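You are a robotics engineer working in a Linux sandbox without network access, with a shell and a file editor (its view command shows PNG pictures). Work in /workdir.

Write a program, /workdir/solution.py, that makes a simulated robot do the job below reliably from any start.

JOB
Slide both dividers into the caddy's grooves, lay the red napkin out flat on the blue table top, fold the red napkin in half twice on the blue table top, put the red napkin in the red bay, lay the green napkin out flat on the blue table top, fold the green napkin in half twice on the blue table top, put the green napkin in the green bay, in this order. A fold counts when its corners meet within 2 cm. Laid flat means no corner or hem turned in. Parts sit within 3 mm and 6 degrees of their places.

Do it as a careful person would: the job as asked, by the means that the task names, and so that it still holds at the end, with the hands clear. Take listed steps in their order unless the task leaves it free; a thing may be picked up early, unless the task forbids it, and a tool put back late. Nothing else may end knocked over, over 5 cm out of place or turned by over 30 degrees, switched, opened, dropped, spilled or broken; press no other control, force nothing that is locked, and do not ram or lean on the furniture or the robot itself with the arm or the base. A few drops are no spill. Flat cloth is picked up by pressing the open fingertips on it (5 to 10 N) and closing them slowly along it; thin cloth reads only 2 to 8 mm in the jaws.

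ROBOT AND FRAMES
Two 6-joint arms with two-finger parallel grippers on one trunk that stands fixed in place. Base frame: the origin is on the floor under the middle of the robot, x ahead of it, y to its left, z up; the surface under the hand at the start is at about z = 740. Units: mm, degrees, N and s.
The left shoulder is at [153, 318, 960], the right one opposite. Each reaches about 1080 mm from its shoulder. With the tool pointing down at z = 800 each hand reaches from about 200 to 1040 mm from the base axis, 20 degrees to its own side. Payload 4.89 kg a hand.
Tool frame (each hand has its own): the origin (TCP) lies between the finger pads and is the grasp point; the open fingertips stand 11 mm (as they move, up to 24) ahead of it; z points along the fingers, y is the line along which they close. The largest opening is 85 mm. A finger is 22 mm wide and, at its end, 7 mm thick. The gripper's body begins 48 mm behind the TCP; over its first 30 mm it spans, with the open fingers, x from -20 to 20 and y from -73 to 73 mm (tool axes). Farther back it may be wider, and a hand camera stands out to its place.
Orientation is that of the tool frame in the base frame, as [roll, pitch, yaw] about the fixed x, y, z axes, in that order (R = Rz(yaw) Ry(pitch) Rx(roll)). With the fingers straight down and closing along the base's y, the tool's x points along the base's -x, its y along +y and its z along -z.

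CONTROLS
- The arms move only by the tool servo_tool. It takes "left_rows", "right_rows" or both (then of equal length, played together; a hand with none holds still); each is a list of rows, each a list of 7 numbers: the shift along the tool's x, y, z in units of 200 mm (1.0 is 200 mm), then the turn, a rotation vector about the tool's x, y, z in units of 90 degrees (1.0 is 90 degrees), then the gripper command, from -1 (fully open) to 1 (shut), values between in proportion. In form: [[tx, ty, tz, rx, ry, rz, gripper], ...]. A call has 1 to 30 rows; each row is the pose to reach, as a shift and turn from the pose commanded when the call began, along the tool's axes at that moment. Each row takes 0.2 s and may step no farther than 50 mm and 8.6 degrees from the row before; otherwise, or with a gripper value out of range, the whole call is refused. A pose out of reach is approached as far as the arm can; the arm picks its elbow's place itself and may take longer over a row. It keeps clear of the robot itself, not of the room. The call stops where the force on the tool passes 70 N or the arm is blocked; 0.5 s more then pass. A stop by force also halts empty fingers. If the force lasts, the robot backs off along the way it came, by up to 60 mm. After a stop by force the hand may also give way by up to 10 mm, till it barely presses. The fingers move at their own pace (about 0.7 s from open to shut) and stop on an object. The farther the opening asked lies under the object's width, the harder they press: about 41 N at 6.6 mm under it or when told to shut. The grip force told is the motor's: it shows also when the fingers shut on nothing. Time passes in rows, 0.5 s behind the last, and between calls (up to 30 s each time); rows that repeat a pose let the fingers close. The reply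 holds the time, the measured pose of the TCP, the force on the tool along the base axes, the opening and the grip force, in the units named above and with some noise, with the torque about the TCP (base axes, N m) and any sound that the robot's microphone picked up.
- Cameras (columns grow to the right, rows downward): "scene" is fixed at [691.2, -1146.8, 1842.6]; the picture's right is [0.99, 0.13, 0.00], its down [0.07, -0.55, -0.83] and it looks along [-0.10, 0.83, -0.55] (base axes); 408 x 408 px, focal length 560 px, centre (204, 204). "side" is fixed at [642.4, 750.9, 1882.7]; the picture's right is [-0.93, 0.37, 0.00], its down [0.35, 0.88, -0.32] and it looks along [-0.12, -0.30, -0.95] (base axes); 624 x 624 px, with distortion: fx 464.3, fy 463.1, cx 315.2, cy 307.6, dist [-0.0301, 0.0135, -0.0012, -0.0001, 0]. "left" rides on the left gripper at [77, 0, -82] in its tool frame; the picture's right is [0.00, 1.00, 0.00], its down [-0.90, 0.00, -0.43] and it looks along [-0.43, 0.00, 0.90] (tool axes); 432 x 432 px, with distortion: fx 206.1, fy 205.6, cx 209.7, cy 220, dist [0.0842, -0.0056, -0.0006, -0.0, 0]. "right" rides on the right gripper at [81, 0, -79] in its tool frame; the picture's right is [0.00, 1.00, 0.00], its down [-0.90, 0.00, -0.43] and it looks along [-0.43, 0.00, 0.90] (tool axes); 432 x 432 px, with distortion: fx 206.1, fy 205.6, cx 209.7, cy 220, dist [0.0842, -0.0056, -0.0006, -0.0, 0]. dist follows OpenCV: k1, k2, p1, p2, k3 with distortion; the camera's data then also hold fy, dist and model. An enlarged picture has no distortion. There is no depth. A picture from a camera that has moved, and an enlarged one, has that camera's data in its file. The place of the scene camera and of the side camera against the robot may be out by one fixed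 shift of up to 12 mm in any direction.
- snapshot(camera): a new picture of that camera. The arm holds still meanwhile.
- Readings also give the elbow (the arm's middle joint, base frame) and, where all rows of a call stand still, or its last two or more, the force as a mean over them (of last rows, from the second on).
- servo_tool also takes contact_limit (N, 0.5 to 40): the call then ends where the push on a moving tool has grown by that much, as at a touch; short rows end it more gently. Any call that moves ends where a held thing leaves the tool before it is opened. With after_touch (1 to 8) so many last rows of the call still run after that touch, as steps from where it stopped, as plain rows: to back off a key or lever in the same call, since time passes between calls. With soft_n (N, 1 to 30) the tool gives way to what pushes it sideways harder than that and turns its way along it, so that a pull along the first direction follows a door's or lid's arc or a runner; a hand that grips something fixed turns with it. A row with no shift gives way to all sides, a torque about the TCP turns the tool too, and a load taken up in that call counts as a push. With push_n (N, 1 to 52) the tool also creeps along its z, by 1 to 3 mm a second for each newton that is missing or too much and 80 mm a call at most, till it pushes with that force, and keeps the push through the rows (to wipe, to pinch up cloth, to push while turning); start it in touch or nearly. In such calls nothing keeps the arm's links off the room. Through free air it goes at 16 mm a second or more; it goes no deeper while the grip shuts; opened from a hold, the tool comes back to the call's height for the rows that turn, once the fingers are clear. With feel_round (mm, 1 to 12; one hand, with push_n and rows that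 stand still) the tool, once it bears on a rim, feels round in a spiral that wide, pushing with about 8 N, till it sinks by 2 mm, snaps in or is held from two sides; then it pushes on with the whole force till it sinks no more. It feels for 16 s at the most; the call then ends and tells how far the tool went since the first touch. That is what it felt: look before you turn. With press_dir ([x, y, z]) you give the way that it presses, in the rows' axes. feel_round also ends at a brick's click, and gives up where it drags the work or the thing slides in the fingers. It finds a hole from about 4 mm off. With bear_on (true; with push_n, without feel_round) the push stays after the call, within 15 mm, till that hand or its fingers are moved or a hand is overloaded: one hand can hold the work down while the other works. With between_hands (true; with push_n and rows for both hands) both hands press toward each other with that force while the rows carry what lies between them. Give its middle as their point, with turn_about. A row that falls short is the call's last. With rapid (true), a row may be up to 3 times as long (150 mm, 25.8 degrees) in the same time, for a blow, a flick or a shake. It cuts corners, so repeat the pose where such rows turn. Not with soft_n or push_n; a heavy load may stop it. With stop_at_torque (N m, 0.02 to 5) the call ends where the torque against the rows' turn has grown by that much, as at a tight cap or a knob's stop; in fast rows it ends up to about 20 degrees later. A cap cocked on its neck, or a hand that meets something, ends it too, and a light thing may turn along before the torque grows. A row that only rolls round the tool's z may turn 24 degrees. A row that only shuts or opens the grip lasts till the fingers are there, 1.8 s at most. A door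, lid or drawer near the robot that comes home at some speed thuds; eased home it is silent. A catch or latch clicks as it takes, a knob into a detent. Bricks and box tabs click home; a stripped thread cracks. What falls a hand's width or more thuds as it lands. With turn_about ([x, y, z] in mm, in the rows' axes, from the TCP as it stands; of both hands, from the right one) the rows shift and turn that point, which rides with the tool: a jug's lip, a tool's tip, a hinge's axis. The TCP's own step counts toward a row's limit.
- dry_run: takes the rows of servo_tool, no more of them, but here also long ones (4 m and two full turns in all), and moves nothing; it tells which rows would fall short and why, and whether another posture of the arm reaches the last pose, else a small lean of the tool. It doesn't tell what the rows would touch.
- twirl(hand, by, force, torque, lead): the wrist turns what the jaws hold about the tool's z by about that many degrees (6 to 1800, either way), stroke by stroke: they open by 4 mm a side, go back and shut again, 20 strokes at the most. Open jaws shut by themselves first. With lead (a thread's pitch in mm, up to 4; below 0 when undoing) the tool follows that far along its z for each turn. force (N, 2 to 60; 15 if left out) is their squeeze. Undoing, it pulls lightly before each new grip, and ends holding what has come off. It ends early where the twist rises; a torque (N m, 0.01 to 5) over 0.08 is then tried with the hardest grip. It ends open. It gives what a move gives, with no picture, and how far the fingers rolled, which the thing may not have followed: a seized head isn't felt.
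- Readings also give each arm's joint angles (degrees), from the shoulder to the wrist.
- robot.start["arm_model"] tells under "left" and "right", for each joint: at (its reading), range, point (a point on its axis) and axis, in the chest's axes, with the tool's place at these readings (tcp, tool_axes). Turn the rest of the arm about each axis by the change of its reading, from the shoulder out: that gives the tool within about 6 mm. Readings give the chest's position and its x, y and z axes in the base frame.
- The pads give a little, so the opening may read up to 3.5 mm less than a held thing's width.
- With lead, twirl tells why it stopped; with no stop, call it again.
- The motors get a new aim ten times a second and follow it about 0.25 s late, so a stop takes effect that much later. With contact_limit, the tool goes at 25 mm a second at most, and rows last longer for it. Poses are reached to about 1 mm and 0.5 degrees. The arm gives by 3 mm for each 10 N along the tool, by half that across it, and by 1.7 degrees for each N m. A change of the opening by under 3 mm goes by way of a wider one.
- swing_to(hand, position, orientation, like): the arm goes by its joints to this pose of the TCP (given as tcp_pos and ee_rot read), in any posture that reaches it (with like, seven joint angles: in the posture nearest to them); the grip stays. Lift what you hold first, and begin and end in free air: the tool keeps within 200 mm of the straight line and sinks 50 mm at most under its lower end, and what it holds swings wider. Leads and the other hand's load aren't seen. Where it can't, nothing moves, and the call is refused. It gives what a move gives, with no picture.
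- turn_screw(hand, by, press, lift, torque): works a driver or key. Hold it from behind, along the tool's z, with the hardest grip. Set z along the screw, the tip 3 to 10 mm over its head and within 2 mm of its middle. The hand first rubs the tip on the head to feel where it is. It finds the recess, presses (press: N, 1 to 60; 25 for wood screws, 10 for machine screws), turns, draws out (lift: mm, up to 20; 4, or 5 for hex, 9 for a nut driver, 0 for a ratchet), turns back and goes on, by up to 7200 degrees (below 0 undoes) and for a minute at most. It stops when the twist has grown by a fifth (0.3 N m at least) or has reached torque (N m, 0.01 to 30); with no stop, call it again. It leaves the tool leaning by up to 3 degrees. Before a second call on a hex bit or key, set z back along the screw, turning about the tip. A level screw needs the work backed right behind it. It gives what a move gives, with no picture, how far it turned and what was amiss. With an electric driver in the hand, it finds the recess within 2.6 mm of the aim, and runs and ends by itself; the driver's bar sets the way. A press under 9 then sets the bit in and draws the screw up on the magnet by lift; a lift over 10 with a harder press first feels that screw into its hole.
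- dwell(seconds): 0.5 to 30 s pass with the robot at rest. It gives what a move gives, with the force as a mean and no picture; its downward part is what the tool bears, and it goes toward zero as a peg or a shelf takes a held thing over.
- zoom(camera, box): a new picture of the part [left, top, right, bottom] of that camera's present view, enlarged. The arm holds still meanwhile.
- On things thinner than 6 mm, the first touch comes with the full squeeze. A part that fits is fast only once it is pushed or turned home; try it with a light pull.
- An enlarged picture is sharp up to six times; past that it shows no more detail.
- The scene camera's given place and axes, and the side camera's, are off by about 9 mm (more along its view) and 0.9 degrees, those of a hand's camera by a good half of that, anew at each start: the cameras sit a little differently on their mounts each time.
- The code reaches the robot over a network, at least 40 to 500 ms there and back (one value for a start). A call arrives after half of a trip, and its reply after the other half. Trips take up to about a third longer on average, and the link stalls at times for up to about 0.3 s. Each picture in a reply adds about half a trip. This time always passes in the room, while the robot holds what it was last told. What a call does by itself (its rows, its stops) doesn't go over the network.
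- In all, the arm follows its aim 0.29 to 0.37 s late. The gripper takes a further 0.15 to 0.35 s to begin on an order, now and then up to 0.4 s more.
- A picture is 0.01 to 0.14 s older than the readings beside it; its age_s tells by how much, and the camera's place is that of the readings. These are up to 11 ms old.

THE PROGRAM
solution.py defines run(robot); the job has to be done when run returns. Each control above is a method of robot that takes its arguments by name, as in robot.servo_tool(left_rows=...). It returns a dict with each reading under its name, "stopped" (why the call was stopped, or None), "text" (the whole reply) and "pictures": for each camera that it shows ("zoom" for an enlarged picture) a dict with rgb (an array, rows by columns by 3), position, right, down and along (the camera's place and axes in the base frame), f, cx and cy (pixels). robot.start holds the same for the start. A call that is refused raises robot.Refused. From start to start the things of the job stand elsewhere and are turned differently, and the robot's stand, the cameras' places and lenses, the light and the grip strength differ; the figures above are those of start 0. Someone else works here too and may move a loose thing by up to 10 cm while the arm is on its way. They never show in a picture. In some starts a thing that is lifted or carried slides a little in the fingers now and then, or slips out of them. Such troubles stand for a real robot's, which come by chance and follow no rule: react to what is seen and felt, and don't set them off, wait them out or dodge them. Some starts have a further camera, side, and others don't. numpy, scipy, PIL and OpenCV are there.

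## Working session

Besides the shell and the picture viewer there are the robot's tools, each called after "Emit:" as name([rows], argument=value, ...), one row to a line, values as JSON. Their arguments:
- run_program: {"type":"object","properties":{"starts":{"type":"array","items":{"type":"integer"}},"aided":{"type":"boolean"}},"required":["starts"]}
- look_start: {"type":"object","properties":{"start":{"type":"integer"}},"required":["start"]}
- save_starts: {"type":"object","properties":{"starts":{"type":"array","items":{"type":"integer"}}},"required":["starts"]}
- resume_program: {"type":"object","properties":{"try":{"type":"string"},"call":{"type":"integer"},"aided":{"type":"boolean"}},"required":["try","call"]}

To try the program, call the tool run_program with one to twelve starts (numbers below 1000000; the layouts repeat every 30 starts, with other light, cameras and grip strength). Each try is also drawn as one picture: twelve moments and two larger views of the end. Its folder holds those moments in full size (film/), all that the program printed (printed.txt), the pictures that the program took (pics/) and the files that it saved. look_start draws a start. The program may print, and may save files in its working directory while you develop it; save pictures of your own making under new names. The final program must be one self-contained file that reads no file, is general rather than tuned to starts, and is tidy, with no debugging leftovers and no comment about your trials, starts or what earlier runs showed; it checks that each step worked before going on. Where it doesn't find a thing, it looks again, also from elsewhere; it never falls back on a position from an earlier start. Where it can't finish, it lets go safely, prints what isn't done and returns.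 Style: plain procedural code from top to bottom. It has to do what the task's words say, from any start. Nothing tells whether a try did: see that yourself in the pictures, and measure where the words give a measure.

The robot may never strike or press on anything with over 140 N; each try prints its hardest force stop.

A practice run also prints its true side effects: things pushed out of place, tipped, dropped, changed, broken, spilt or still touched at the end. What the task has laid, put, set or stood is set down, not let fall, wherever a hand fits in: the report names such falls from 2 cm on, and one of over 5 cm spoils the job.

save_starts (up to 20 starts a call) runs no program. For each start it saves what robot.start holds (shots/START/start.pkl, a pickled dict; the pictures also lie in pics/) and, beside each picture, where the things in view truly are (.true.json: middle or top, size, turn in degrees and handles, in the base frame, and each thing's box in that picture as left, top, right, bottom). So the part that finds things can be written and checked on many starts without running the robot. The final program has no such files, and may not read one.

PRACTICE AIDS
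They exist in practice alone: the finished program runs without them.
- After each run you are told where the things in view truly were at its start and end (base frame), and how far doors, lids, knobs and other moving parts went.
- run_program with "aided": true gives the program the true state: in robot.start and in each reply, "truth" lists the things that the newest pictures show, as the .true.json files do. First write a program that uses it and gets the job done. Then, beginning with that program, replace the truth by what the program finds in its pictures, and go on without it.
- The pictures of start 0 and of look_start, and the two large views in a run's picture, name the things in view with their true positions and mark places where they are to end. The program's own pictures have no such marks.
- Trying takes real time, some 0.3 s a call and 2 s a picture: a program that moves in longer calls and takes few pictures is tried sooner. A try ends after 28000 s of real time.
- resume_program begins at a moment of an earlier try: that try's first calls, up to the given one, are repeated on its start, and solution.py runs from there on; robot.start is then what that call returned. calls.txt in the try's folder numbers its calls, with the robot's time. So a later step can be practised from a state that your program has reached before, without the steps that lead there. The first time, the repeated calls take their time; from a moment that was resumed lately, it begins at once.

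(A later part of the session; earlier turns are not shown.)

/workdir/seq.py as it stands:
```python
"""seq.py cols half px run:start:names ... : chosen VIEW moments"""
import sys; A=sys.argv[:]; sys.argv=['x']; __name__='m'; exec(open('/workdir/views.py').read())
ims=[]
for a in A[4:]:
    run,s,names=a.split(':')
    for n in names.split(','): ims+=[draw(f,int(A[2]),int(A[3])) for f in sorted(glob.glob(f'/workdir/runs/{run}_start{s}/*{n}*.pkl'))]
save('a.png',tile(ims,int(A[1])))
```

```bash
cd /workdir; python3 brief.py 061
```

```text
#84r 01_heap@150:.33 r217 hems[78. 59.] t0.57/0.34 g62/22/0 p1.9 02_kite:.24 L334 [ 87. 148.] p1.3 03_tria:.55 p1.7 04_laid:1.03 r0 c1 c7 07_side:.26 h7.0 S c4 c1 c1 11_flat:1.04 r0 p1.8/2.0 12_stri@347:.53 <1,12> STOP:slip 13_alon:.48 s2.3 14_pack:.27 <<3>> 15_edge:.25 s3.8 16_bay:None <<5>> 
#84g 17_heap@472:.26 r159 hems[98. 81.] t0.18/0.30 18_draw:.32 g16/52/45 p1.6 19_kite:.23 L360 [ 48. 141.] p1.7 20_tria:.55 p2.1 21_laid:.86 r274 T169 STOP:slip 22_turn:.71 T122 STOP:slip 23_turn:.59 PUT 
     24_heap@653:.6 r402 hems[135.  75.] t0.47/0.73 g58/18/-45 p2.1 25_kite:.33 L338 [128.  96.] p2.0 26_tria:.63 p0.6 p2.1 27_laid:1.01 r2 c3 c1 c8 31_side:.26 h3.8 I cNone c13 34_side:.22 h4.5 I c6 36_flat:.85 r353 T173 37_turn:.69 T131 STOP:slip 38_turn:.62 PUT 
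     39_heap@907:.62 r339 hems[75. 96.] t0.67/0.66 g16/52/45 p1.8 40_kite:.23 L334 [42. 42.] p2.0 41_tria:.43 PUT 
     42_heap@982:.45 r293 hems[0. 0.] t0.33/0.37 g40/40/0 STOP:force p0.0 STOP:force PUT
#85r 01_heap@140:.33 r215 hems[78. 59.] t0.59/0.34 g62/22/0 p2.0 02_kite:.32 L346 [132. 107.] p1.6 03_tria:.58 p1.8 04_laid:1.03 r2 c2 c17 07_side:.27 h1.2 I c8 09_side:.28 h4.0 U1.7^8 c5 c2 c0 13_flat:1.04 r1 p1.9/1.9 14_stri@348:.54 <2,9> STOP:slip 15_alon:.5 STOP:reach leftthe arm would meet the rob PUT p2.5 
#85g 16_heap@415:.26 r161 hems[100.  81.] t0.19/0.32 17_draw:.32 g16/52/45 p1.7 STOP:slip PUT 
     18_heap@469:.26 r141 hems[57. 60.] t0.32/0.29 19_draw:.24 g40/40/0 p3.8 20_kite:.27 L314 [102.  72.] p1.7 21_tria:.65 PUT 
     22_heap@592:.41 r279 hems[36. 42.] t0.36/0.67 g40/40/0 p0.8 p2.0 23_kite:.2 L326 [64. 85.] p1.5 24_tria:.67 p1.5 
     25_heap@693:.69 r311 T152 STOP:slip 26_turn:.65 T11 p1.6/1.4 27_laid:1.04 r0 c2 c3 c2 c7 32_flat:1.04 r0 p2.1/2.0 33_stri@816:.53 <5,8> STOP:slip 34_alon:.48 s2.4 35_pack:.27 <<15>> 36_edge:.25 s4.1 37_bay:None <<19>>
#86r 01_heap@183:.33 r217 hems[76. 59.] t0.57/0.32 g62/22/0 p2.2 02_kite:.32 L348 [120.  75.] p1.8 03_tria:.55 p1.9 04_laid:1.02 r27 c1 c23 07_side:.25 h1.8 I c10 09_side:.26 h6.0 S c18 11_side:.32 h1.8 U1.6^8 c4 c11 14_side:.26 h6.2 S c13 16_side:.27 h4.0 I c1 c1 19_flat:1.03 r0 p2.0/1.9 20_stri@522:.53 <1,6> STOP:slip 21_alon:.48 s2.1 22_pack:.27 <<11>> 23_edge:.25 s3.2 24_bay:None <<17>> 
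#86g 25_heap@668:.26 r159 hems[100.  83.] t0.20/0.30 26_draw:.32 g16/52/45 p3.2 27_kite:.25 L318 [0. 0.] g40/40/0 p1.3 28_kite:.26 L320 [58. 45.] p3.7 29_tria:.52 p3.1 
     30_heap@880:.46 r320 hems[285.  37.] t0.17/0.69 g58/18/-45 p2.7 31_kite:.33 L368 [63. 39.] p2.1 32_tria:.4 p2.9 33_laid:.78 r314 T-86 STOP:slip 34_turn:.68 PUT 
     35_heap@1052:.68 r406 hems[59. 39.] t0.41/0.46 g62/22/0 p1.8 36_kite:.2 L317 [0. 0.] p4.0 37_tria:.38 p2.0 
     38_heap@1174:.62 r405 hems[0. 0.] t0.44/0.29 g40/40/0 p1.7 39_kite:.21 L363 [48. 28.] p3.3 40_tria:.45
#87r 01_heap@186:.33 r215 hems[78. 59.] t0.57/0.34 g62/22/0 p2.0 02_kite:.28 L344 [ 93. 117.] p1.7 03_tria:.57 p2.4 04_laid:1.02 r9 c0 c1 c2 c1 09_flat:1.02 r9 p1.7/2.3 10_stri@395:.53 <4,8> STOP:slip 11_alon:.44 STOP:force s36.5 STOP:force PUT STOP:force STOP:force STOP:force p5.0 
#87g 12_heap@518:.26 r159 hems[99. 81.] t0.18/0.29 13_draw:.32 g16/52/45 p1.6 14_kite:.25 L336 [45. 83.] p2.2 15_tria:.43 p1.9 16_laid:.88 r144 T169 STOP:slip 17_turn:.68 T32 18_turn:.65 T7 p1.8/1.3 19_laid:1.0 r32 c2 c3 c1 c4 24_flat:1.0 r32 p2.0/2.1 25_stri@845:.52 <5,5> STOP:slip 26_alon:.46 s2.2 27_pack:.27 <<13>> 28_edge:.25 s3.8 29_bay:None <<17>>
#88r 01_heap@159:.33 r218 hems[78. 59.] t0.58/0.33 g62/22/0 p1.9 02_kite:.29 L345 [ 93. 144.] p1.8 03_tria:.6 p1.4 04_laid:1.02 r24 c2 c3 c4 c4 09_flat:1.02 r24 p1.9/2.1 10_stri@337:.53 <2,3> STOP:slip 11_alon:.47 s2.3 12_pack:.27 <<6>> 13_edge:.25 s3.8 14_bay:None <<11>> 
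#88g 15_heap@472:.26 r159 hems[98. 81.] t0.18/0.34 16_draw:.32 g16/52/45 p1.6 17_kite:.22 L334 [0. 0.] p2.8 18_tria:.41 p2.4 19_laid:.94 r138 T174 STOP:slip 20_turn:.73 PUT 21_laid:.73 r319 hems[211. 105.] t0.75/0.77 g58/18/-45 STOP:force 22_kite:.23 L291 [110.  48.] g58/18/-45 p2.0 23_kite:.14 L283 [0. 0.] g40/40/0 p0.0 p2.0 24_kite:.27 L330 [134.  78.] p1.9 25_tria:.51 p2.1 26_laid:1.02 r3 c5 c4 c3 c4 31_flat:1.02 r3 p2.0/2.2 32_stri@954:.52 <7,17> STOP:slip 33_alon:.47 s1.9 34_pack:.27 <<14>> 35_edge:.25 s3.9 36_bay:None <<14>>
#89r 01_heap@356:.33 r210 hems[75. 58.] t0.56/0.33 g62/22/0 p1.8 02_kite:.3 L347 [120. 161.] p1.5 03_tria:.63 p1.5 04_laid:1.01 r21 c1 c2 c4 c4 09_flat:1.01 r22 p1.9/7.6 10_stri@542:.58 <22,39> STOP:slip 11_alon:.49 s2.3 12_pack:.27 <<54>> 13_edge:.25 s2.8 14_bay:None <<253>> 
#89g 15_heap@673:.26 r159 hems[98. 81.] t0.21/0.30 16_draw:.32 g16/52/45 p2.1 17_kite:.2 L309 [0. 0.] g40/40/0 p1.5 p5.4 18_kite:.19 L268 [0. 0.] g40/40/0 p1.5 19_kite:.15 L275 [0. 0.] p3.5 20_tria:.43 PUT 
     21_heap@915:.45 r275 hems[137. 135.] t0.71/0.72 g16/52/45 p1.4 22_kite:.36 L350 [0. 0.] p1.3 23_tria:.49 p0.1 p2.5 24_laid:1.0 r40 c2 c1 c13 28_side:.25 h2.2 I c8 30_side:.25 h1.8 U1.1^8 c5 c9 33_side:.23 h10.0 S c5 35_flat:1.0 r36 p2.1/2.2 36_stri@1169:.55 <3,6> STOP:slip 37_alon:.45 s2.3 38_pack:.26 <<9>> 39_edge:.25
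#90r 01_heap@228:.33 r219 hems[76. 59.] t0.58/0.32 g62/22/0 p1.9 02_kite:.29 L343 [ 90. 126.] p2.1 03_tria:.58 p2.0 04_laid:1.04 r2 c1 c2 c2 c3 09_flat:1.04 r2 p2.0/2.2 10_stri@409:.53 <6,6> STOP:slip 11_alon:.48 s2.3 12_pack:.28 <<6>> STOP:slip 13_edge:.25 s3.5 14_bay:None <<9>> 
#90g 15_heap@545:.26 r161 hems[100.  80.] t0.19/0.32 16_draw:.31 g16/52/45 p3.5 17_kite:.28 L330 [45. 36.] p3.0 18_tria:.5 p1.9 19_laid:.91 r164 T164 STOP:slip 20_turn:.68 PUT 
     21_heap@715:.68 r421 hems[185.  64.] t0.52/0.62 g58/18/-45 p1.9 22_kite:.26 L305 [0. 0.] g40/40/0 p1.4 23_kite:.22 L303 [30. 33.] g40/40/0 p3.8 24_kite:.27 L307 [0. 0.] p4.7 25_tria:.36 PUT 
     26_heap@904:.41 r276 hems[45. 45.] t0.54/0.41 g40/40/0 p1.8 27_kite:.29 L330 [0. 0.] p3.1 28_tria:.37 PUT 
     29_heap@981:.39 r254 hems[0. 0.] t0.16/0.01 g40/40/0 p1.5 30_kite:.2 L293 [0. 0.] g40/40/0 STOP:force p1.3 31_kite:.19 L305 [0. 0.] STOP:slip g40/40/0 p1.4 32_kite:.21 L299 [104.  37.] p1.9 33_tria:.41 p2.3 34_laid:.77 r408 T161 STOP:slip 35_turn:.7 PUT
#91r 01_heap@141:.33 r211 hems[75. 59.] t0.53/0.32 g62/22/0 p2.1 02_kite:.29 L345 [ 91. 152.] p1.5 03_tria:.56 p1.5 04_laid:.98 r105 T178 STOP:slip 05_turn:.72 T115 06_turn:.67 T119 07_turn:.66 PUT 
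     08_heap@314:.66 r344 hems[135.  72.] t0.21/0.69 g58/18/-45 p2.1 09_kite:.3 L332 [102.  81.] p2.0 10_tria:.6 p0.1 p1.6 11_laid:1.01 r41 c4 c1 c4 c7 16_side:.24 h5.5 S c8 18_side:.29 h5.0 S c10 20_side:.36 h5.2 S c8 22_flat:.99 r4 p1.7/2.0 23_stri@554:.53 <2,6> STOP:slip 24_alon:.46 STOP:force STOP:force s7.7 25_pack:.27 <<8>> 26_edge:.25 s3.6 27_bay:None <<12>> 
#91g 28_heap@676:.26 r159 hems[98. 81.] t0.16/0.30 29_draw:.32 g16/52/45 p1.7 30_kite:.26 L366 [ 75. 150.] p0.0 p1.8 31_tria:.37 p2.2 32_laid:.86 r274 T-81 33_turn:.71 PUT 34_laid:.71 r417 hems[ 90. 201.] t0.60/0.42 g16/52/45 p2.2 35_kite:.36 L328 [0. 0.] p1.7 36_tria:.53 PUT 
     37_heap@904:.53 r360 hems[0. 0.] t0.60/0.08 g40/40/0 p1.1 38_kite:.29 L297 [0. 0.] g40/40/0 p1.7 39_kite:.31 L329 [0. 0.] p2.0 40_tria:.5 PUT 
     41_heap@1021:.5 r326 hems[0. 0.] t0.61/0.53 g40/40/0 STOP:force 42_kite:.33 L305 [0. 0.] g40/40/0 p2.0 43_kite:.39 L331 [0. 0.] p2.2 44_tria:.48 PUT 
     45_heap@1138:.51 r340 hems[0. 0.] t0.07/0.08 g40/40/0 p7.0 46_kite:.25 L305 [66. 58.] g62/22/0 p2.0 47_kite:.39 L329 [0. 0.] p1.9
#92r 01_heap@189:.33 r217 hems[78. 59.] t0.53/0.31 g62/22/0 p2.0 02_kite:.31 L344 [140.  90.] p0.0 p2.1 03_tria:.58 p1.9 04_laid:.97 r78 T-178 STOP:slip 05_turn:.62 PUT 
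     06_heap@341:.62 r373 hems[0. 0.] t0.54/0.53 g40/40/0 p0.0 p5.7 07_kite:.25 L349 [0. 0.] p2.4 08_tria:.42 p3.1 
     09_heap@462:.5 r325 hems[0. 0.] t0.60/0.39 g40/40/0 p1.3 10_kite:.27 L331 [45. 81.] p2.2 11_tria:.28 PUT 
     12_heap@540:.29 r120 hems[18. 36.] t0.22/0.66 g40/40/0 STOP:force p2.2 13_kite:.06 L232 [0. 0.] g40/40/0 p6.7 14_kite:.18 L265 [0. 0.] STOP:slip g40/40/0 p9.8 15_kite:.2 L278 [0. 0.] p5.5 16_tria:.38 p1.4 
     17_heap@752:.54 r250 hems[0. 0.] t0.54/0.20 g40/40/0 p7.4 18_kite:.1 L229 [0. 0.] g40/40/0 p5.2 19_kite:.12 L229 [0. 0.] g40/40/0 p5.2 20_kite:.3 L300 [0. 0.] p2.1 21_tria:.57 p2.0 PUT p2.2 
#92g 22_heap@1021:.26 r157 hems[0. 0.] t0.58/0.38 g40/40/0 p6.5 23_kite:.32 L344 [ 60. 135.] p2.0 24_tria:.71 p1.6 25_laid:1.0 r17 c10 27_side:.26 h2.5 I c7 c1 c21 31_side:.27 h3.8 I c21 33_side:.27 h3.8 U2.4^8 c26 35_side:.31 h4.5 U2.1^4 c22 c3
#93r 01_heap@235:.33 r210 hems[75. 57.] t0.55/0.33 g62/22/0 p2.2 02_kite:.18 L323 [0. 0.] p9.5 03_tria:.45 p2.1 
     04_heap@333:.44 r268 hems[54. 39.] t0.26/0.40 g62/22/0 p2.2 05_kite:.15 L272 [0. 0.] g40/40/0 p3.4 06_kite:.27 L279 [0. 0.] g40/40/0 p2.4 07_kite:.21 L311 [0. 0.] p2.3 08_tria:.36 PUT 
     09_heap@501:.39 r266 hems[87. 88.] t0.50/0.60 g62/22/0 p0.0 p0.7 PUT 
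     10_heap@548:.39 r264 hems[103.  84.] t0.42/0.66 g58/18/-45 STOP:force p2.0 11_kite:.24 L340 [84. 81.] p0.4 p1.9 12_tria:.41 PUT 
     13_heap@628:.43 r293 hems[0. 0.] t0.24/0.20 g40/40/0 p1.5 14_kite:.2 L288 [43. 67.] g40/40/0 p7.2 15_kite:.21 L292 [0. 0.] g40/40/0 p0.1 p1.3 16_kite:.21 L286 [0. 0.] p1.9 17_tria:.41 p1.8 18_laid:1.01 r1 c0 c0 c12 22_side:.23 h3.0 I c22 24_side:.35 h16.2 S c2 c0 27_flat:.87 r2 T178 STOP:slip 28_turn:.74 T-140 29_turn:.74 T-136 STOP:slip 30_turn:.71 T-9 STOP:slip 31_turn:.71 PUT PUT p3.8 
#93g 32_heap@1020:.26 r157 hems[98. 81.] t0.18/0.31 33_draw:.31 g16/52/45 p1.7 34_kite:.21 L332 [33. 66.] p1.3 35_tria:.51 p2.3 36_laid:.97 r65 T175 37_turn:.7 PUT 38_laid:.7 r382 hems[ 43. 276.] t0.69/0.52 g16/52/45 p0.1 STOP:force p2.0 39_kite:.19 L322 [0. 0.] p2.4
#94r 01_heap@238:.33 r211 hems[75. 60.] t0.55/0.29 g62/22/0 p2.0 02_kite:.3 L341 [ 90. 119.] p1.9 03_tria:.57 p1.9 04_laid:1.03 r0 c1 c22 07_side:.23 h1.2 I c6 cNone c2 11_flat:.88 r295 T171 STOP:slip 12_turn:.67 T-130 STOP:slip 13_turn:.6 PUT 
     14_heap@431:.63 r402 hems[ 57. 103.] t0.70/0.39 g16/52/45 p2.1 15_kite:.21 L311 [60. 77.] g62/22/0 p2.4 16_kite:.16 L294 [ 30. 132.] g16/52/45 p5.2 17_kite:.33 L374 [0. 0.] p5.1 18_tria:.48 p3.0 
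     19_heap@640:.5 r325 hems[57. 99.] t0.66/0.70 g16/52/45 p5.8 20_kite:.39 L347 [120.  40.] p2.5 21_tria:.52 p1.3 22_laid:.93 r3 T-14 p5.8/1.8 23_laid:.89 r56 T-168 STOP:slip 24_turn:.69 T-117 STOP:slip 25_turn:.71 T-12 p2.2/1.8 PUT p2.1 
#94g 26_heap@890:.26 r158 hems[97. 81.] t0.16/0.30 27_draw:.32 g16/52/45 p3.8 28_kite:.29 L359 [37. 76.] p1.6 29_tria:.43 p2.0 30_laid:.88 r132 T170 31_turn:.79 T14 STOP:slip 32_turn:.79 T7 p1.8/1.5 33_laid:1.01 r15 c7 c0 c1 c8 38_side:.24 h3.0 I c1 40_flat:1.01 r13 p2.1/1.9 41_stri@1186:.52 <7,9> STOP:slip 42_alon:.47 s2.6 43_pack:.26 <<6>>
#95r 01_heap@158:.34 r221 hems[76. 60.] t0.58/0.33 g62/22/0 p1.9 02_kite:.3 L345 [ 81. 138.] p0.8 p2.6 03_tria:.48 p2.0 04_laid:1.03 r11 c3 c1 c5 c5 09_flat:1.03 r12 p2.3/1.9 10_stri@349:.53 <3,9> STOP:slip 11_alon:.48 s2.3 12_pack:.28 <<9>> 13_edge:.26 s4.1 14_bay:None <<20>> 
#95g 15_heap@482:.27 r162 hems[100.  80.] t0.19/0.32 16_draw:.32 g16/52/45 p4.0 17_kite:.26 L337 [57. 58.] p4.1 18_tria:.41 PUT 
     19_heap@595:.42 r270 hems[30. 45.] t0.03/0.42 g40/40/0 STOP:force STOP:force PUT 
     20_heap@640:.44 r300 hems[40. 57.] t0.09/0.66 g40/40/0 p0.0 p0.0 PUT 
     21_heap@727:.45 r307 hems[43. 57.] t0.19/0.69 g40/40/0 p0.0 p0.0 PUT 
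     22_heap@816:.46 r314 hems[43. 63.] t0.27/0.65 g40/40/0 STOP:force p12.7 p1.5 23_kite:.2 L318 [0. 0.] p3.9 24_tria:.37 p2.5 
     25_heap@940:.52 r107 hems[0. 0.] t0.61/0.59 g40/40/0 STOP:force p14.5 p4.8 26_kite:.24 L305 [0. 0.] g40/40/0 p5.3 27_kite:.27 L289 [0. 0.] g40/40/0 p1.1 p1.9 28_kite:.21 L330 [63. 51.] p1.1 29_tria:.46 p1.6
```

```bash
cd /workdir; python3 seq.py 6 230 300 061:84:19_,20_,21_ 061:87:14_,15_,16_ 061:88:17_,18_,19_ 061:90:17_,18_,19_ 061:91:30_,31_,32_ 061:93:34_,35_,36_ 061:94:28_,29_,30_ 061:95:17_,18_,19_ 061:92:23_,24_,25_ 061:86:28_,29_,30_
```

```text
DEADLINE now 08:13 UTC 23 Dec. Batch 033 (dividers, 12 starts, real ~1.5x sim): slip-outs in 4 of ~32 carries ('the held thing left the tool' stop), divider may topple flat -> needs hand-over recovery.
Divider pivots in jaws (<6 N at one end) -> 12 deg trap. Held/seated divider hides felt inner edges -> measure caddy with empty hand above the middle. Table touch with shut fingers gave one 70 N spike -> dropped (table z=740 always).
Arm static error up to 1-3 mm after a move (no ringing), settle needs a loop. Overexposed cameras exist (start 3 left).
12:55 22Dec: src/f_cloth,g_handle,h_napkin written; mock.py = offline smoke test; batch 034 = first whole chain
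```

```bash
cd /workdir; python3 brief.py 058 | cut -c1-900
```

```text
#60r 01_heap@149:.33 g62/22 p2.0 02_kite:.25 L346 [ 66. 131.] p7.9 03_tria:.48 p2.3 04_laid:1.02 r39 c0 c3 p0.0/1.9 p1.6 07_laid:.98 r66 c3 c3 p2.0/1.6 10_laid:1.04 r0 c1 c2 c11 14_side:.27 h2.0 I c9 16_side:.26 h2.5 U2.5^12 c27 c1 p1.6/2.1
#61r 01_heap@179:.33 g62/22 p2.1 02_kite:.34 L349 [179. 117.] p1.2 03_tria:.61 p1.8 04_laid:1.04 r0 c2 c11 07_side:.25 h10.0 S c27 09_side:.31 h0.5 I c19 11_side:.31 h1.5 U1.7^12 c16 13_side:.34 h2.8 U1.5^7 c12 p1.6/1.7 15_laid:1.03 r0 c2 c1 c0 c11 20_side:.25 h1.0 I c4 22_flat:1.03 r0
#62r 01_heap@145:.33 g62/22 p1.9 02_kite:.31 L341 [ 83. 149.] p1.5 03_tria:.4 PUT PUT p5.6 
#62g 04_heap@253:.26 05_draw:.32 g62/22 p3.9 06_kite:.28 L348 [60. 96.] p0.0 p1.9 07_tria:.51 p2.0
#63r 01_heap@158:.33 02_draw:.39 g62/22 p0.0 p2.0 03_kite:.23 L319 [ 82. 109.] p2.1 04_tria:.56 p1.8 05_laid:1.02 r33 c3 c1 p0.0/1.5 p2.0 08_laid:.75 r553 c16 10_side:.26 h6.5 S c18 12_side:.29 h6.8 S c13 14_side:.33 h5.5 S c11 16_side:.37 h5.2 S c8 c2
#64r 01_heap@145:.33 02_draw:.39 g62/22 p0.6 p1.8 03_kite:.24 L328 [ 82. 135.] p1.7 04_tria:.57 p1.7 05_laid:1.0 r32 c1 c1 p1.7/1.9 08_laid:1.03 r5 c3 c5 c1 c2 13_flat:1.03 r6 p2.0/1.9 14_stri@380:.53 <4,9> STOP:slip 15_alon:.47 s1.9 16_pack:.27 <<22>>
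#65r 01_heap@191:.33 02_draw:.39 g62/22 p0.0 p2.0 03_kite:.19 L289 [0. 0.] g40/40 p0.1 p1.9 04_kite:.18 L291 [78. 99.] g62/22 p1.8 05_kite:.29 L338 [137.  45.] p1.6
#66r 01_heap@159:.33 g62/22 p2.2 02_kite:.28 L346 [ 78. 140.] p1.4 03_tria:.58 p1.6 04_laid:1.02 r24 c1 c2 c4 c3 09_flat:1.02 r22 p1.8/2.0 10_stri@322:.53 <4,12> STOP:slip 11_alon:.48 s2.3 12_pack:.27 <<12>> STOP:slip 13_edge:.24 s3.9 14_bay:None <<17>> 
#66g
#67r 01_heap@195:.33 g62/22 p1.9 02_kite:.29 L337 [114. 134.] p3.5 03_tria:.57 p2.1 04_laid:1.02 r4 c1 c2 c10 08_side:.27 h2.8 I c9 10_side:.27 h3.2 U2.2^8 c9 c3 p0.2/1.9 p1.6 13_laid:1.03 r7 c8 15_side:.27 h3.2 I c3 c4 c1 c3 20_flat:1.02 r7
#68r 01_heap@136:.33 g62/22 p2.0 02_kite:.34 L346 [ 87. 151.] p1.6 03_tria:.45 p1.8 04_laid:1.03 r1 c2 c23 07_side:.24 h1.0 I c13 09_side:.25 h3.2 U1.6^8 c4 c0 c1 13_flat:1.05 r0 p2.3/1.9 14_stri@341:.54 <2,7> STOP:slip 15_alon:.49 s2.0 16_pack:.27 <<6>> STOP:slip 17_edge:.25 s3.9
#69r 01_heap@138:.33 02_draw:.35 g62/22 p5.4 03_kite:.27 L320 [102. 105.] p1.7 04_tria:.54 p1.6 05_laid:1.01 r29 c5 c22 08_side:.24 h1.2 I c10 10_side:.25 h5.2 S c22 12_side:.3 h0.5 U1.7^8 c5 c8 15_side:.19 h0.5 I c5 c2 18_flat:1.03 r0 p2.1/2.1 19_stri@412:.53 <5,8> STOP:slip 20_alon:.48 s1.9
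#70r 01_heap@154:.33 02_draw:.39 g62/22 p1.2 03_kite:.28 L336 [108. 116.] p1.5 04_tria:.53 p1.5 05_laid:1.0 r32 c3 c35 08_side:.24 h1.2 I c4 p1.7/2.0 STOP:force 10_laid:.96 r103 c6 c1 p1.9/1.2 13_laid:1.0 r20 c4 c3 c9 17_side:.26 h2.2 I c9 19_side:.25 h1.8 U1.6^8 c11 c5 p1.8/1.8
#71r 01_heap@148:.33 02_draw:.34 g62/22 p2.1 03_kite:.29 L347 [ 90. 113.] p1.7 04_tria:.41 PUT PUT p6.7 
#71g 05_heap@279:.26 06_draw:.32 g62/22 p0.7 p1.9 07_kite:.17 L301 [57. 84.] g62/22 p1.4 08_kite:.25 L350 [72. 81.] p1.9
```

View /workdir/v/a.png

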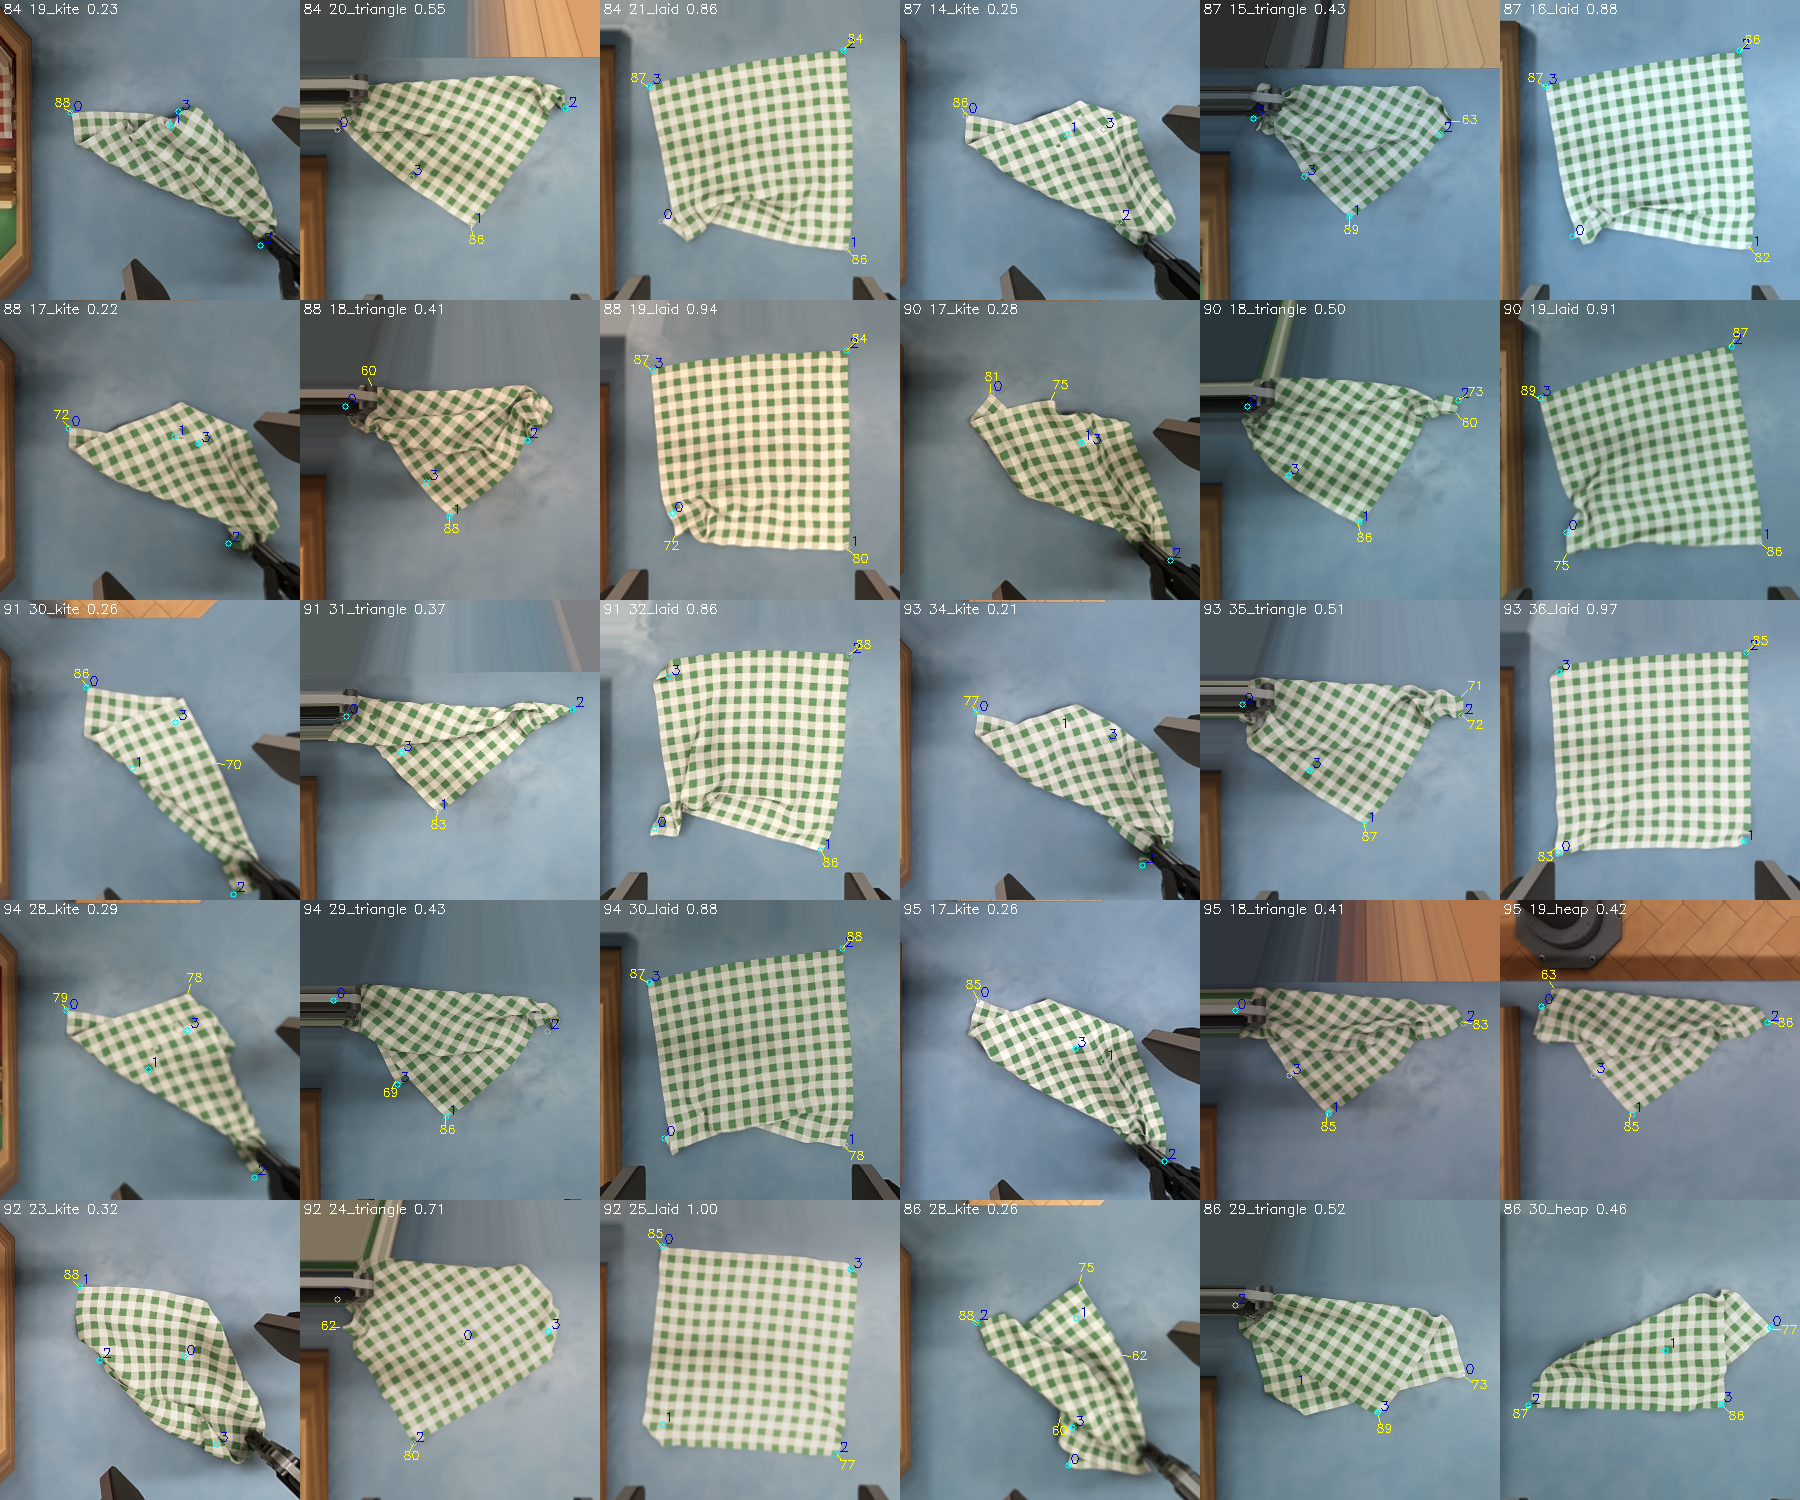

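```bash
cd /workdir; for s in 87 91 85; do echo "== $s"; grep -n -A22 "_along" runs/061_start$s/log.txt | head -24 | cut -c1-330; done
```

```text
== 87
97:422 [1323] VIEW 11_along 0.44 [([335.0, 616.0], 55, 0.87), ([572.0, 798.0], -132, 0.86), ([322.0, 769.0], -38, 0.83)]
98-       ([[303, 762, 738], [564, 798, 741], [570, 797, 741], [310, 766, 749]], 0.43, 773.0)
99-STATE 422 along [[303, 762, 738], [564, 798, 741], [570, 797, 741], [310, 766, 749]] 269.0 773.0 []
100-422 [1323] turn [569.3 791.4] [321.  688.7] 7.47 [257.2 160.4]
101-   STOP 431.7 stopped in row 9 (left hand): the force on the tool passed its limit at 82 N (the readings are from after the stop); the commanded pose is now the measured one | stops so far: 1, the hardest at 82 N
102-STATE 432 lifted [[303, 762, 738], [564, 798, 741], [570, 797, 741], [310, 766, 749]] 269.0 773.0 []
103-443 [1425] again {'left': (36.5, 44.6)}
104-STATE 443 clamped [[303, 762, 737], [564, 798, 741], [570, 797, 741], [309, 766, 749]] 269.0 773.0 [36.5]
105-443 [1425] note s36.5
106-   STOP 444.9 stopped in row 3 (left hand): the force on the tool passed its limit at 124 N (the readings are from after the stop); the commanded pose is now the measured one | left hand out of reach, approached as far as the arm can: row 3 (row 3: the arm would meet the robot's body; short by 3.0 mm and 0.0 degrees) | stops
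107-445 [1437] carried {'left': ([336.0, 689.0, 724.0], 37.7)}
108-       ([[303, 763, 737], [564, 798, 741], [570, 797, 741], [309, 766, 749]], 0.43, 773.0)
109-445 [1437] put down ['left'] ['left']
110-   STOP 446.4 stopped in row 3 (left hand): the force on the tool passed its limit at 73 N (the readings are from after the stop); the commanded pose is now the measured one | left hand out of reach, approached as far as the arm can: row 2 (row 2: the arm would meet the robot's body; short by 11.0 mm and 0.0 degrees) | stops
111-   STOP 452.9 stopped in row 3 (left hand): the force on the tool passed its limit at 78 N (the readings are from after the stop); the commanded pose is now the measured one | stops so far: 4, the hardest at 124 N
112-453 [1458] carried {'left': ([336.0, 687.0, 727.0], 45.7)}
113-       ([[302, 762, 736], [564, 798, 741], [570, 797, 741], [308, 766, 749]], 0.43, 773.0)
114-   STOP 455.1 stopped in row 5 (left hand): the force on the tool passed its limit at 76 N (the readings are from after the stop); the commanded pose is now the measured one | stops so far: 5, the hardest at 124 N
115-484 [1575] shut {'left': (2.2, 6.8, 5.0, 10.2)}
116-       ([[300, 766, 736], [556, 798, 741], [561, 798, 741], [310, 769, 749]], 0.39, 772.0)
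117-492 [1616] again {'left': (5.0, 9.0)}
118-498 [1662] again {'left': (5.0, 9.4)}
119-VARIANT {'cap': 1250, 'colour': 'green', 'tries': 6}
--
== 91
176:578 [2010] VIEW 24_along 0.46 [([333.0, 624.0], 58, 0.88), ([592.0, 786.0], -140, 0.86), ([589.0, 638.0], 131, 0.84), ([325.0, 778.0], -37, 0.76)]
177-       ([[301, 773, 746], [304, 771, 734], [588, 786, 741], [590, 785, 741]], 0.46, 761.0)
178-STATE 578 along [[301, 773, 746], [304, 771, 734], [588, 786, 741], [590, 785, 741]] 289.0 761.0 []
179-578 [2010] turn [587.8 789.2] [317.8 720.9] 3.01 [265.7 160.9]
180-   STOP 586.4 stopped in row 9 (left hand): the force on the tool passed its limit at 84 N (the readings are from after the stop); the commanded pose is now the measured one | stops so far: 1, the hardest at 84 N
181-STATE 586 lifted [[301, 773, 746], [304, 771, 734], [588, 786, 741], [590, 785, 741]] 289.0 761.0 []
182-   STOP 588.1 stopped in row 1 (left hand): the force on the tool passed its limit at 70 N (the readings are from after the stop); the commanded pose is now the measured one | stops so far: 2, the hardest at 84 N
183-588 [2029] again {'left': (23.2, 2.8)}
184-591 [2042] again {'left': (7.7, 26.5)}
185-STATE 591 clamped [[292, 775, 755], [289, 771, 739], [589, 787, 741], [590, 785, 742]] 301.0 757.0 [7.7]
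186-591 [2042] note s7.7
187-593 [2053] carried {'left': ([332.0, 721.0, 785.0], 2.0)}
188-       ([[301, 778, 797], [296, 762, 779], [589, 787, 742], [590, 785, 742]], 0.46, 802.0)
189-594 [2063] carried {'left': ([366.0, 723.0, 830.0], 2.0)}
190-       ([[339, 779, 851], [327, 758, 834], [589, 787, 742], [590, 785, 742]], 0.41, 854.0)
191-596 [2073] carried {'left': ([426.0, 725.0, 862.0], 2.0)}
192-       ([[425, 782, 892], [402, 770, 887], [589, 787, 742], [590, 785, 742]], 0.3, 892.0)
193-598 [2084] carried {'left': ([490.0, 727.0, 845.0], 2.0)}
194-       ([[518, 779, 867], [497, 779, 873], [589, 787, 742], [590, 785, 742]], 0.27, 873.0)
195-600 [2096] carried {'left': ([538.0, 729.0, 798.0], 2.0)}
196-       ([[573, 779, 810], [553, 781, 824], [589, 787, 741], [590, 785, 742]], 0.25, 824.0)
197-602 [2106] carried {'left': ([557.0, 730.0, 762.0], 2.0)}
198-       ([[590, 781, 775], [571, 782, 791], [589, 787, 742], [590, 785, 742]], 0.25, 791.0)
== 85
110:372 [1078] VIEW 15_along 0.5 [([512.0, 841.0], -96, 0.89), ([371.0, 527.0], 82, 0.84)]
111-       ([[282, 645, 720], [512, 837, 741], [512, 840, 741], [282, 654, 733]], 0.51, 753.0)
112-STATE 372 along [[282, 645, 720], [512, 837, 741], [512, 840, 741], [282, 654, 733]] 302.0 753.0 []
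113-372 [1078] turn [511.  839.4] [362.1 614.4] 39.55 [304.3 157.6]
114-   STOP 376.4 out of reach | left hand out of reach, approached as far as the arm can: row 19 (row 19: the arm would meet the robot's body; short by 10.0 mm and 8.0 degrees)
115-376 [1085] put down [] []
116-399 [1142] shut {'left': (3.1, 8.9, 2.5, 35.1)}
117-       ([[286, 639, 730], [498, 819, 741], [495, 819, 741], [294, 657, 743]], 0.41, 768.0)
118-VARIANT {'cap': 1250, 'colour': 'green', 'tries': 6}
119-415 [1232] VIEW 16_heap 0.26 [([689.0, 562.0], 52, 0.9)]
120-       ([[692, 796, 759], [682, 703, 741], [690, 562, 741], [730, 737, 741]], 0.25, 789.0)
121-415 [1232] box (array([706.5, 677.1]), 25.850975036621094, array([123.6, 214.4])) 0.9
122-415 [1232] note r161
123-415 [1232] note hems[100.  81.] t0.19/0.32
124-437 [1281] VIEW 17_drawn 0.32 [([645.0, 510.0], 49, 0.92)]
125-       ([[695, 792, 761], [682, 703, 741], [646, 511, 741], [746, 731, 746]], 0.31, 785.0)
126-437 [1281] note g16/52/45
127-449 [1313] shut {'left': (2.9, 8.5, 1.7, 35.9)}
128-       ([[694, 791, 761], [682, 703, 741], [646, 528, 741], [748, 726, 746]], 0.3, 785.0)
129-   STOP 458.1 stopped in row 9 (left hand): the held thing left the tool; the commanded pose is now the measured one | 
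130-458 [1385] carried {'left': ([410.0, 239.0, 1141.0], 0.0)}
131-       ([[395, 221, 741], [394, 223, 749], [534, 266, 741], [449, 276, 741]], 0.24, 792.0)
132-458 [1385] put down [] []
--
```

```bash
cd /workdir; sed -n 1,75p runs/061_start89/log.txt | cut -c1-220; grep -h "\] VIEW" runs/061_start88/log.txt | cut -c1-40 | tr '\n' ';'
```

```text
60 [121] bearings True [588.8  44.4 746.    0. ] [[319.0, -73.0], [892.0, 854.0]]
66 [135] caddy [588.7  44.5 746.   -0. ]
72 [150] divider [ 560.5  311.9 -109.4] False
      truth [([560.0, 312.0, 766.0], -109.0, 0), ([691.0, 285.0, 766.0], -95.0, 0)]
85 [179] held check [588.6  44.7 746.    0. ]
93 [197] probe False 0.04 [-0.1, 0.2, -0.1] 32.0
      truth [([568.0, 45.0, 806.0], -90.0, 0), ([691.0, 285.0, 766.0], -95.0, 0)]
95 [204] down -0.9 [-0.5, 0.4, 0.7] [0.07, 0.02, 0.01]
103 [216] sits red 0 True 0.0
104 [219] fitted red True
110 [228] caddy [588.8  44.5 746.    0. ]
116 [237] divider [690.8 284.6 -95. ] False
      truth [([567.0, 44.0, 772.0], -90.0, 0), ([691.0, 285.0, 766.0], -95.0, 0)]
   STOP 130.3 stopped in row 3 (left hand): the held thing left the tool; the commanded pose is now the measured one | 
139 [268] caddy [588.8  44.7 746.    0. ]
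145 [282] divider [694.2 285.  -96. ] False
      truth [([567.0, 44.0, 772.0], -90.0, 0), ([694.0, 285.0, 766.0], -96.0, 0)]
   STOP 155.5 stopped in row 9 (left hand): the held thing left the tool; the commanded pose is now the measured one | 
162 [324] sits green 0 False -6.0
170 [338] caddy [589.1  44.5 746.    0. ]
181 [363] tap 795.6
189 [381] stray [641.1 162.5 -76. ] True 795.6 781.11 53.3
210 [438] caddy [588.8  44.2 746.   -0. ]
222 [464] caddy [588.8  44.6 746.   -0. ]
233 [490] caddy [588.9  44.3 746.   -0. ]
237 [500] divider None False
      truth [([567.0, 44.0, 772.0], -90.0, 0), ([431.0, 361.0, 745.0], -90.0, 90)]
245 [516] caddy [588.6  44.5 746.    0. ]
254 [538] divider [430.7 360.8 -89.7] True
      truth [([567.0, 44.0, 772.0], -90.0, 0), ([431.0, 361.0, 745.0], -90.0, 90)]
277 [584] caddy [588.6  44.5 746.   -0. ]
283 [596] divider None False
      truth [([567.0, 44.0, 772.0], -90.0, 0), ([357.0, 417.0, 745.0], -86.0, 90)]
293 [615] caddy [588.6  44.4 746.    0. ]
301 [633] divider None False
      truth [([567.0, 44.0, 772.0], -90.0, 0), ([357.0, 417.0, 745.0], -86.0, 90)]
309 [647] caddy [588.8  44.5 746.    0. ]
320 [669] caddy [588.8  44.6 746.    0. ]
328 [688] divider None False
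      truth [([567.0, 44.0, 772.0], -90.0, 0), ([357.0, 417.0, 745.0], -86.0, 90)]
337 [704] caddy [588.7  44.5 746.    0. ]
347 [724] divider None False
      truth [([567.0, 44.0, 772.0], -90.0, 0), ([357.0, 417.0, 745.0], -86.0, 90)]
347 [724] fitted green False
VARIANT {'cap': 1250, 'colour': 'red', 'tries': 6}
356 [741] VIEW 01_heap 0.33 [([433.0, 593.0], 32, 0.92), ([566.0, 772.0], -113, 0.67)]
       ([[462, 781, 741], [390, 681, 764], [434, 593, 741], [567, 773, 741]], 0.31, 801.0)
356 [741] box (array([485.1, 682. ]), -6.468772888183594, array([191.6, 189.1])) 0.82
356 [741] note r210
356 [741] note hems[75. 58.] t0.56/0.33
356 [741] note g62/22/0
375 [805] shut {'left': (1.3, 3.1, 1.8, 40.8)}
       ([[461, 782, 741], [391, 682, 764], [453, 584, 743], [574, 766, 741]], 0.3, 801.0)
385 [858] carried {'left': ([410.0, 240.0, 1130.0], 1.8)}
       ([[389, 185, 788], [399, 227, 875], [419, 257, 1073], [460, 271, 926]], 0.12, 1144.0)
390 [893] carried {'left': ([690.0, 510.0, 746.0], 1.8)}
       ([[455, 254, 741], [516, 368, 741], [636, 498, 742], [606, 408, 741]], 0.38, 771.0)
396 [922] VIEW 02_kite 0.3 [([456.0, 254.0], 39, 0.87), ([579.0, 251.0], 137, 0.7)]
       ([[455, 254, 741], [516, 368, 741], [636, 498, 742], [606, 408, 741]], 0.38, 771.0)
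396 [922] note L347 [120. 161.]
405 [973] shut {'right': (3.7, 3.8, 1.5, 40.0)}
       ([[496, 289, 740], [516, 369, 741], [636, 498, 742], [606, 408, 741]], 0.35, 769.0)
409 [999] carried {'left': ([760.0, 469.0, 1000.0], 1.8), 'right': ([760.0, 191.0, 1000.0], 1.5)}
       ([[761, 182, 984], [772, 299, 802], [749, 477, 940], [762, 349, 827]], 0.18, 1017.0)
410 [1005] carried {'left': ([770.0, 469.0, 1000.0], 1.8), 'right': ([770.0, 191.0, 1000.0], 1.5)}
       ([[772, 182, 983], [800, 298, 801], [760, 473, 940], [771, 349, 827]], 0.2, 1017.0)
411 [1012] carried {'left': ([770.0, 469.0, 968.0], 1.8), 'right': ([770.0, 191.0, 968.0], 1.5)}
       ([[771, 182, 949], [792, 301, 767], [761, 474, 908], [778, 350, 795]], 0.18, 983.0)
413 [1020] carried {'left': ([725.0, 469.0, 937.0], 1.8), 'right': ([725.0, 191.0, 937.0], 1.5)}
       ([[723, 178, 919], [748, 304, 741], [713, 475, 876], [744, 347, 767]], 0.19, 951.0)
415 [1036] carried {'left': ([500.0, 474.0, 890.0], 1.8), 'right': ([500.0, 196.0, 890.0], 1.5)}
       ([[498, 184, 872], [605, 315, 744], [491, 476, 828], [531, 348, 741]], 0.26, 903.0)
417 [1045] carried {'left': ([450.0, 479.0, 840.0], 1.8), 'right': ([450.0, 201.0, 840.0], 1.5)}
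       ([[446, 188, 822], [603, 314, 744], [440, 479, 780], [530, 349, 741]], 0.36, 856.0)
418 [1058] carried {'left': ([400.0, 484.0, 760.0], 1.8), 'right': ([400.0, 206.0, 760.0], 1.5)}
159 [306] VIEW 01_heap 0.33 [([433.0, 59;191 [474] VIEW 02_kite 0.29 [([458.0, 25;223 [679] VIEW 03_triangle 0.6 [([607.0,;266 [850] VIEW 04_laid 1.02 [([405.0, 21;271 [859] VIEW 05_corner 0.25 [([401.0, ;277 [869] VIEW 06_corner 0.25 [([405.0, ;282 [879] VIEW 07_corner 0.25 [([703.0, ;294 [898] VIEW 08_corner 0.25 [([702.0, ;300 [908] VIEW 09_flat 1.02 [([405.0, 21;337 [1049] VIEW 10_strip 0.53 [([540.0, ;362 [1151] VIEW 11_along 0.47 [([322.0, ;401 [1305] VIEW 12_packet 0.27 [([438.0,;425 [1411] VIEW 13_edge 0.25 [([384.0, 6;463 [1640] VIEW 14_bay None None;472 [1652] VIEW 15_heap 0.26 [([690.0, 5;496 [1696] VIEW 16_drawn 0.32 [([646.0, ;530 [1816] VIEW 17_kite 0.22 [([515.0, 2;567 [1986] VIEW 18_triangle 0.41 [([543.;614 [2164] VIEW 19_laid 0.94 [([432.0, 2;638 [2246] VIEW 20_turned 0.73 [([359.0,;652 [2268] VIEW 21_laid 0.73 [([359.0, 3;684 [2426] VIEW 22_kite 0.23 [([475.0, 3;733 [2642] VIEW 23_kite 0.14 [];802 [2897] VIEW 24_kite 0.27 [([426.0, 3;833 [3031] VIEW 25_triangle 0.51 [([573.;879 [3178] VIEW 26_laid 1.02 [([711.0, 5;884 [3183] VIEW 27_corner 0.25 [([407.0,;889 [3190] VIEW 28_corner 0.25 [([582.0,;895 [3197] VIEW 29_corner 0.25 [([708.0,;906 [3210] VIEW 30_corner 0.25 [([709.0,;913 [3218] VIEW 31_flat 1.02 [([711.0, 5;954 [3331] VIEW 32_strip 0.52 [([543.0, ;979 [3403] VIEW 33_along 0.47 [([598.0, ;1018 [3512] VIEW 34_packet 0.27 [([447.0;1042 [3610] VIEW 35_edge 0.25 [([390.0, ;1083 [3799] VIEW 36_bay None None;
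```

```bash
cd /workdir; python3 seq.py 6 230 300 061:87:10_,11_ 061:91:23_,24_ 061:85:14_,15_ 061:84:12_,13_ 061:88:10_,11_ 061:89:10_,11_ 061:84:27_,36_ 061:94:04_,11_ 061:93:18_,27_ 061:92:25_,3[0-9]_corner; cp v/a.png v/b.png; ls runs/061_start89/pics | sed -n 20,60p | tr '\n' ' '
```

```text
017_zoom.png 022_zoom.json 022_zoom.png 025_zoom.json 025_zoom.png 027_zoom.json 027_zoom.png 030_zoom.json 030_zoom.png 032_zoom.json 032_zoom.png 037_zoom.json 037_zoom.png 040_zoom.json 040_zoom.png 042_zoom.json 042_zoom.png 045_zoom.json 045_zoom.png 047_zoom.json 047_zoom.png 050_zoom.json 050_zoom.png 060_zoom.json 060_zoom.png 078_zoom.json 078_zoom.png 080_zoom.json 080_zoom.png 083_zoom.json 083_zoom.png 085_zoom.json 085_zoom.png 099_zoom.json 099_zoom.png 102_zoom.json 102_zoom.png 104_zoom.json 104_zoom.png 106_zoom.json 106_zoom.png 
```

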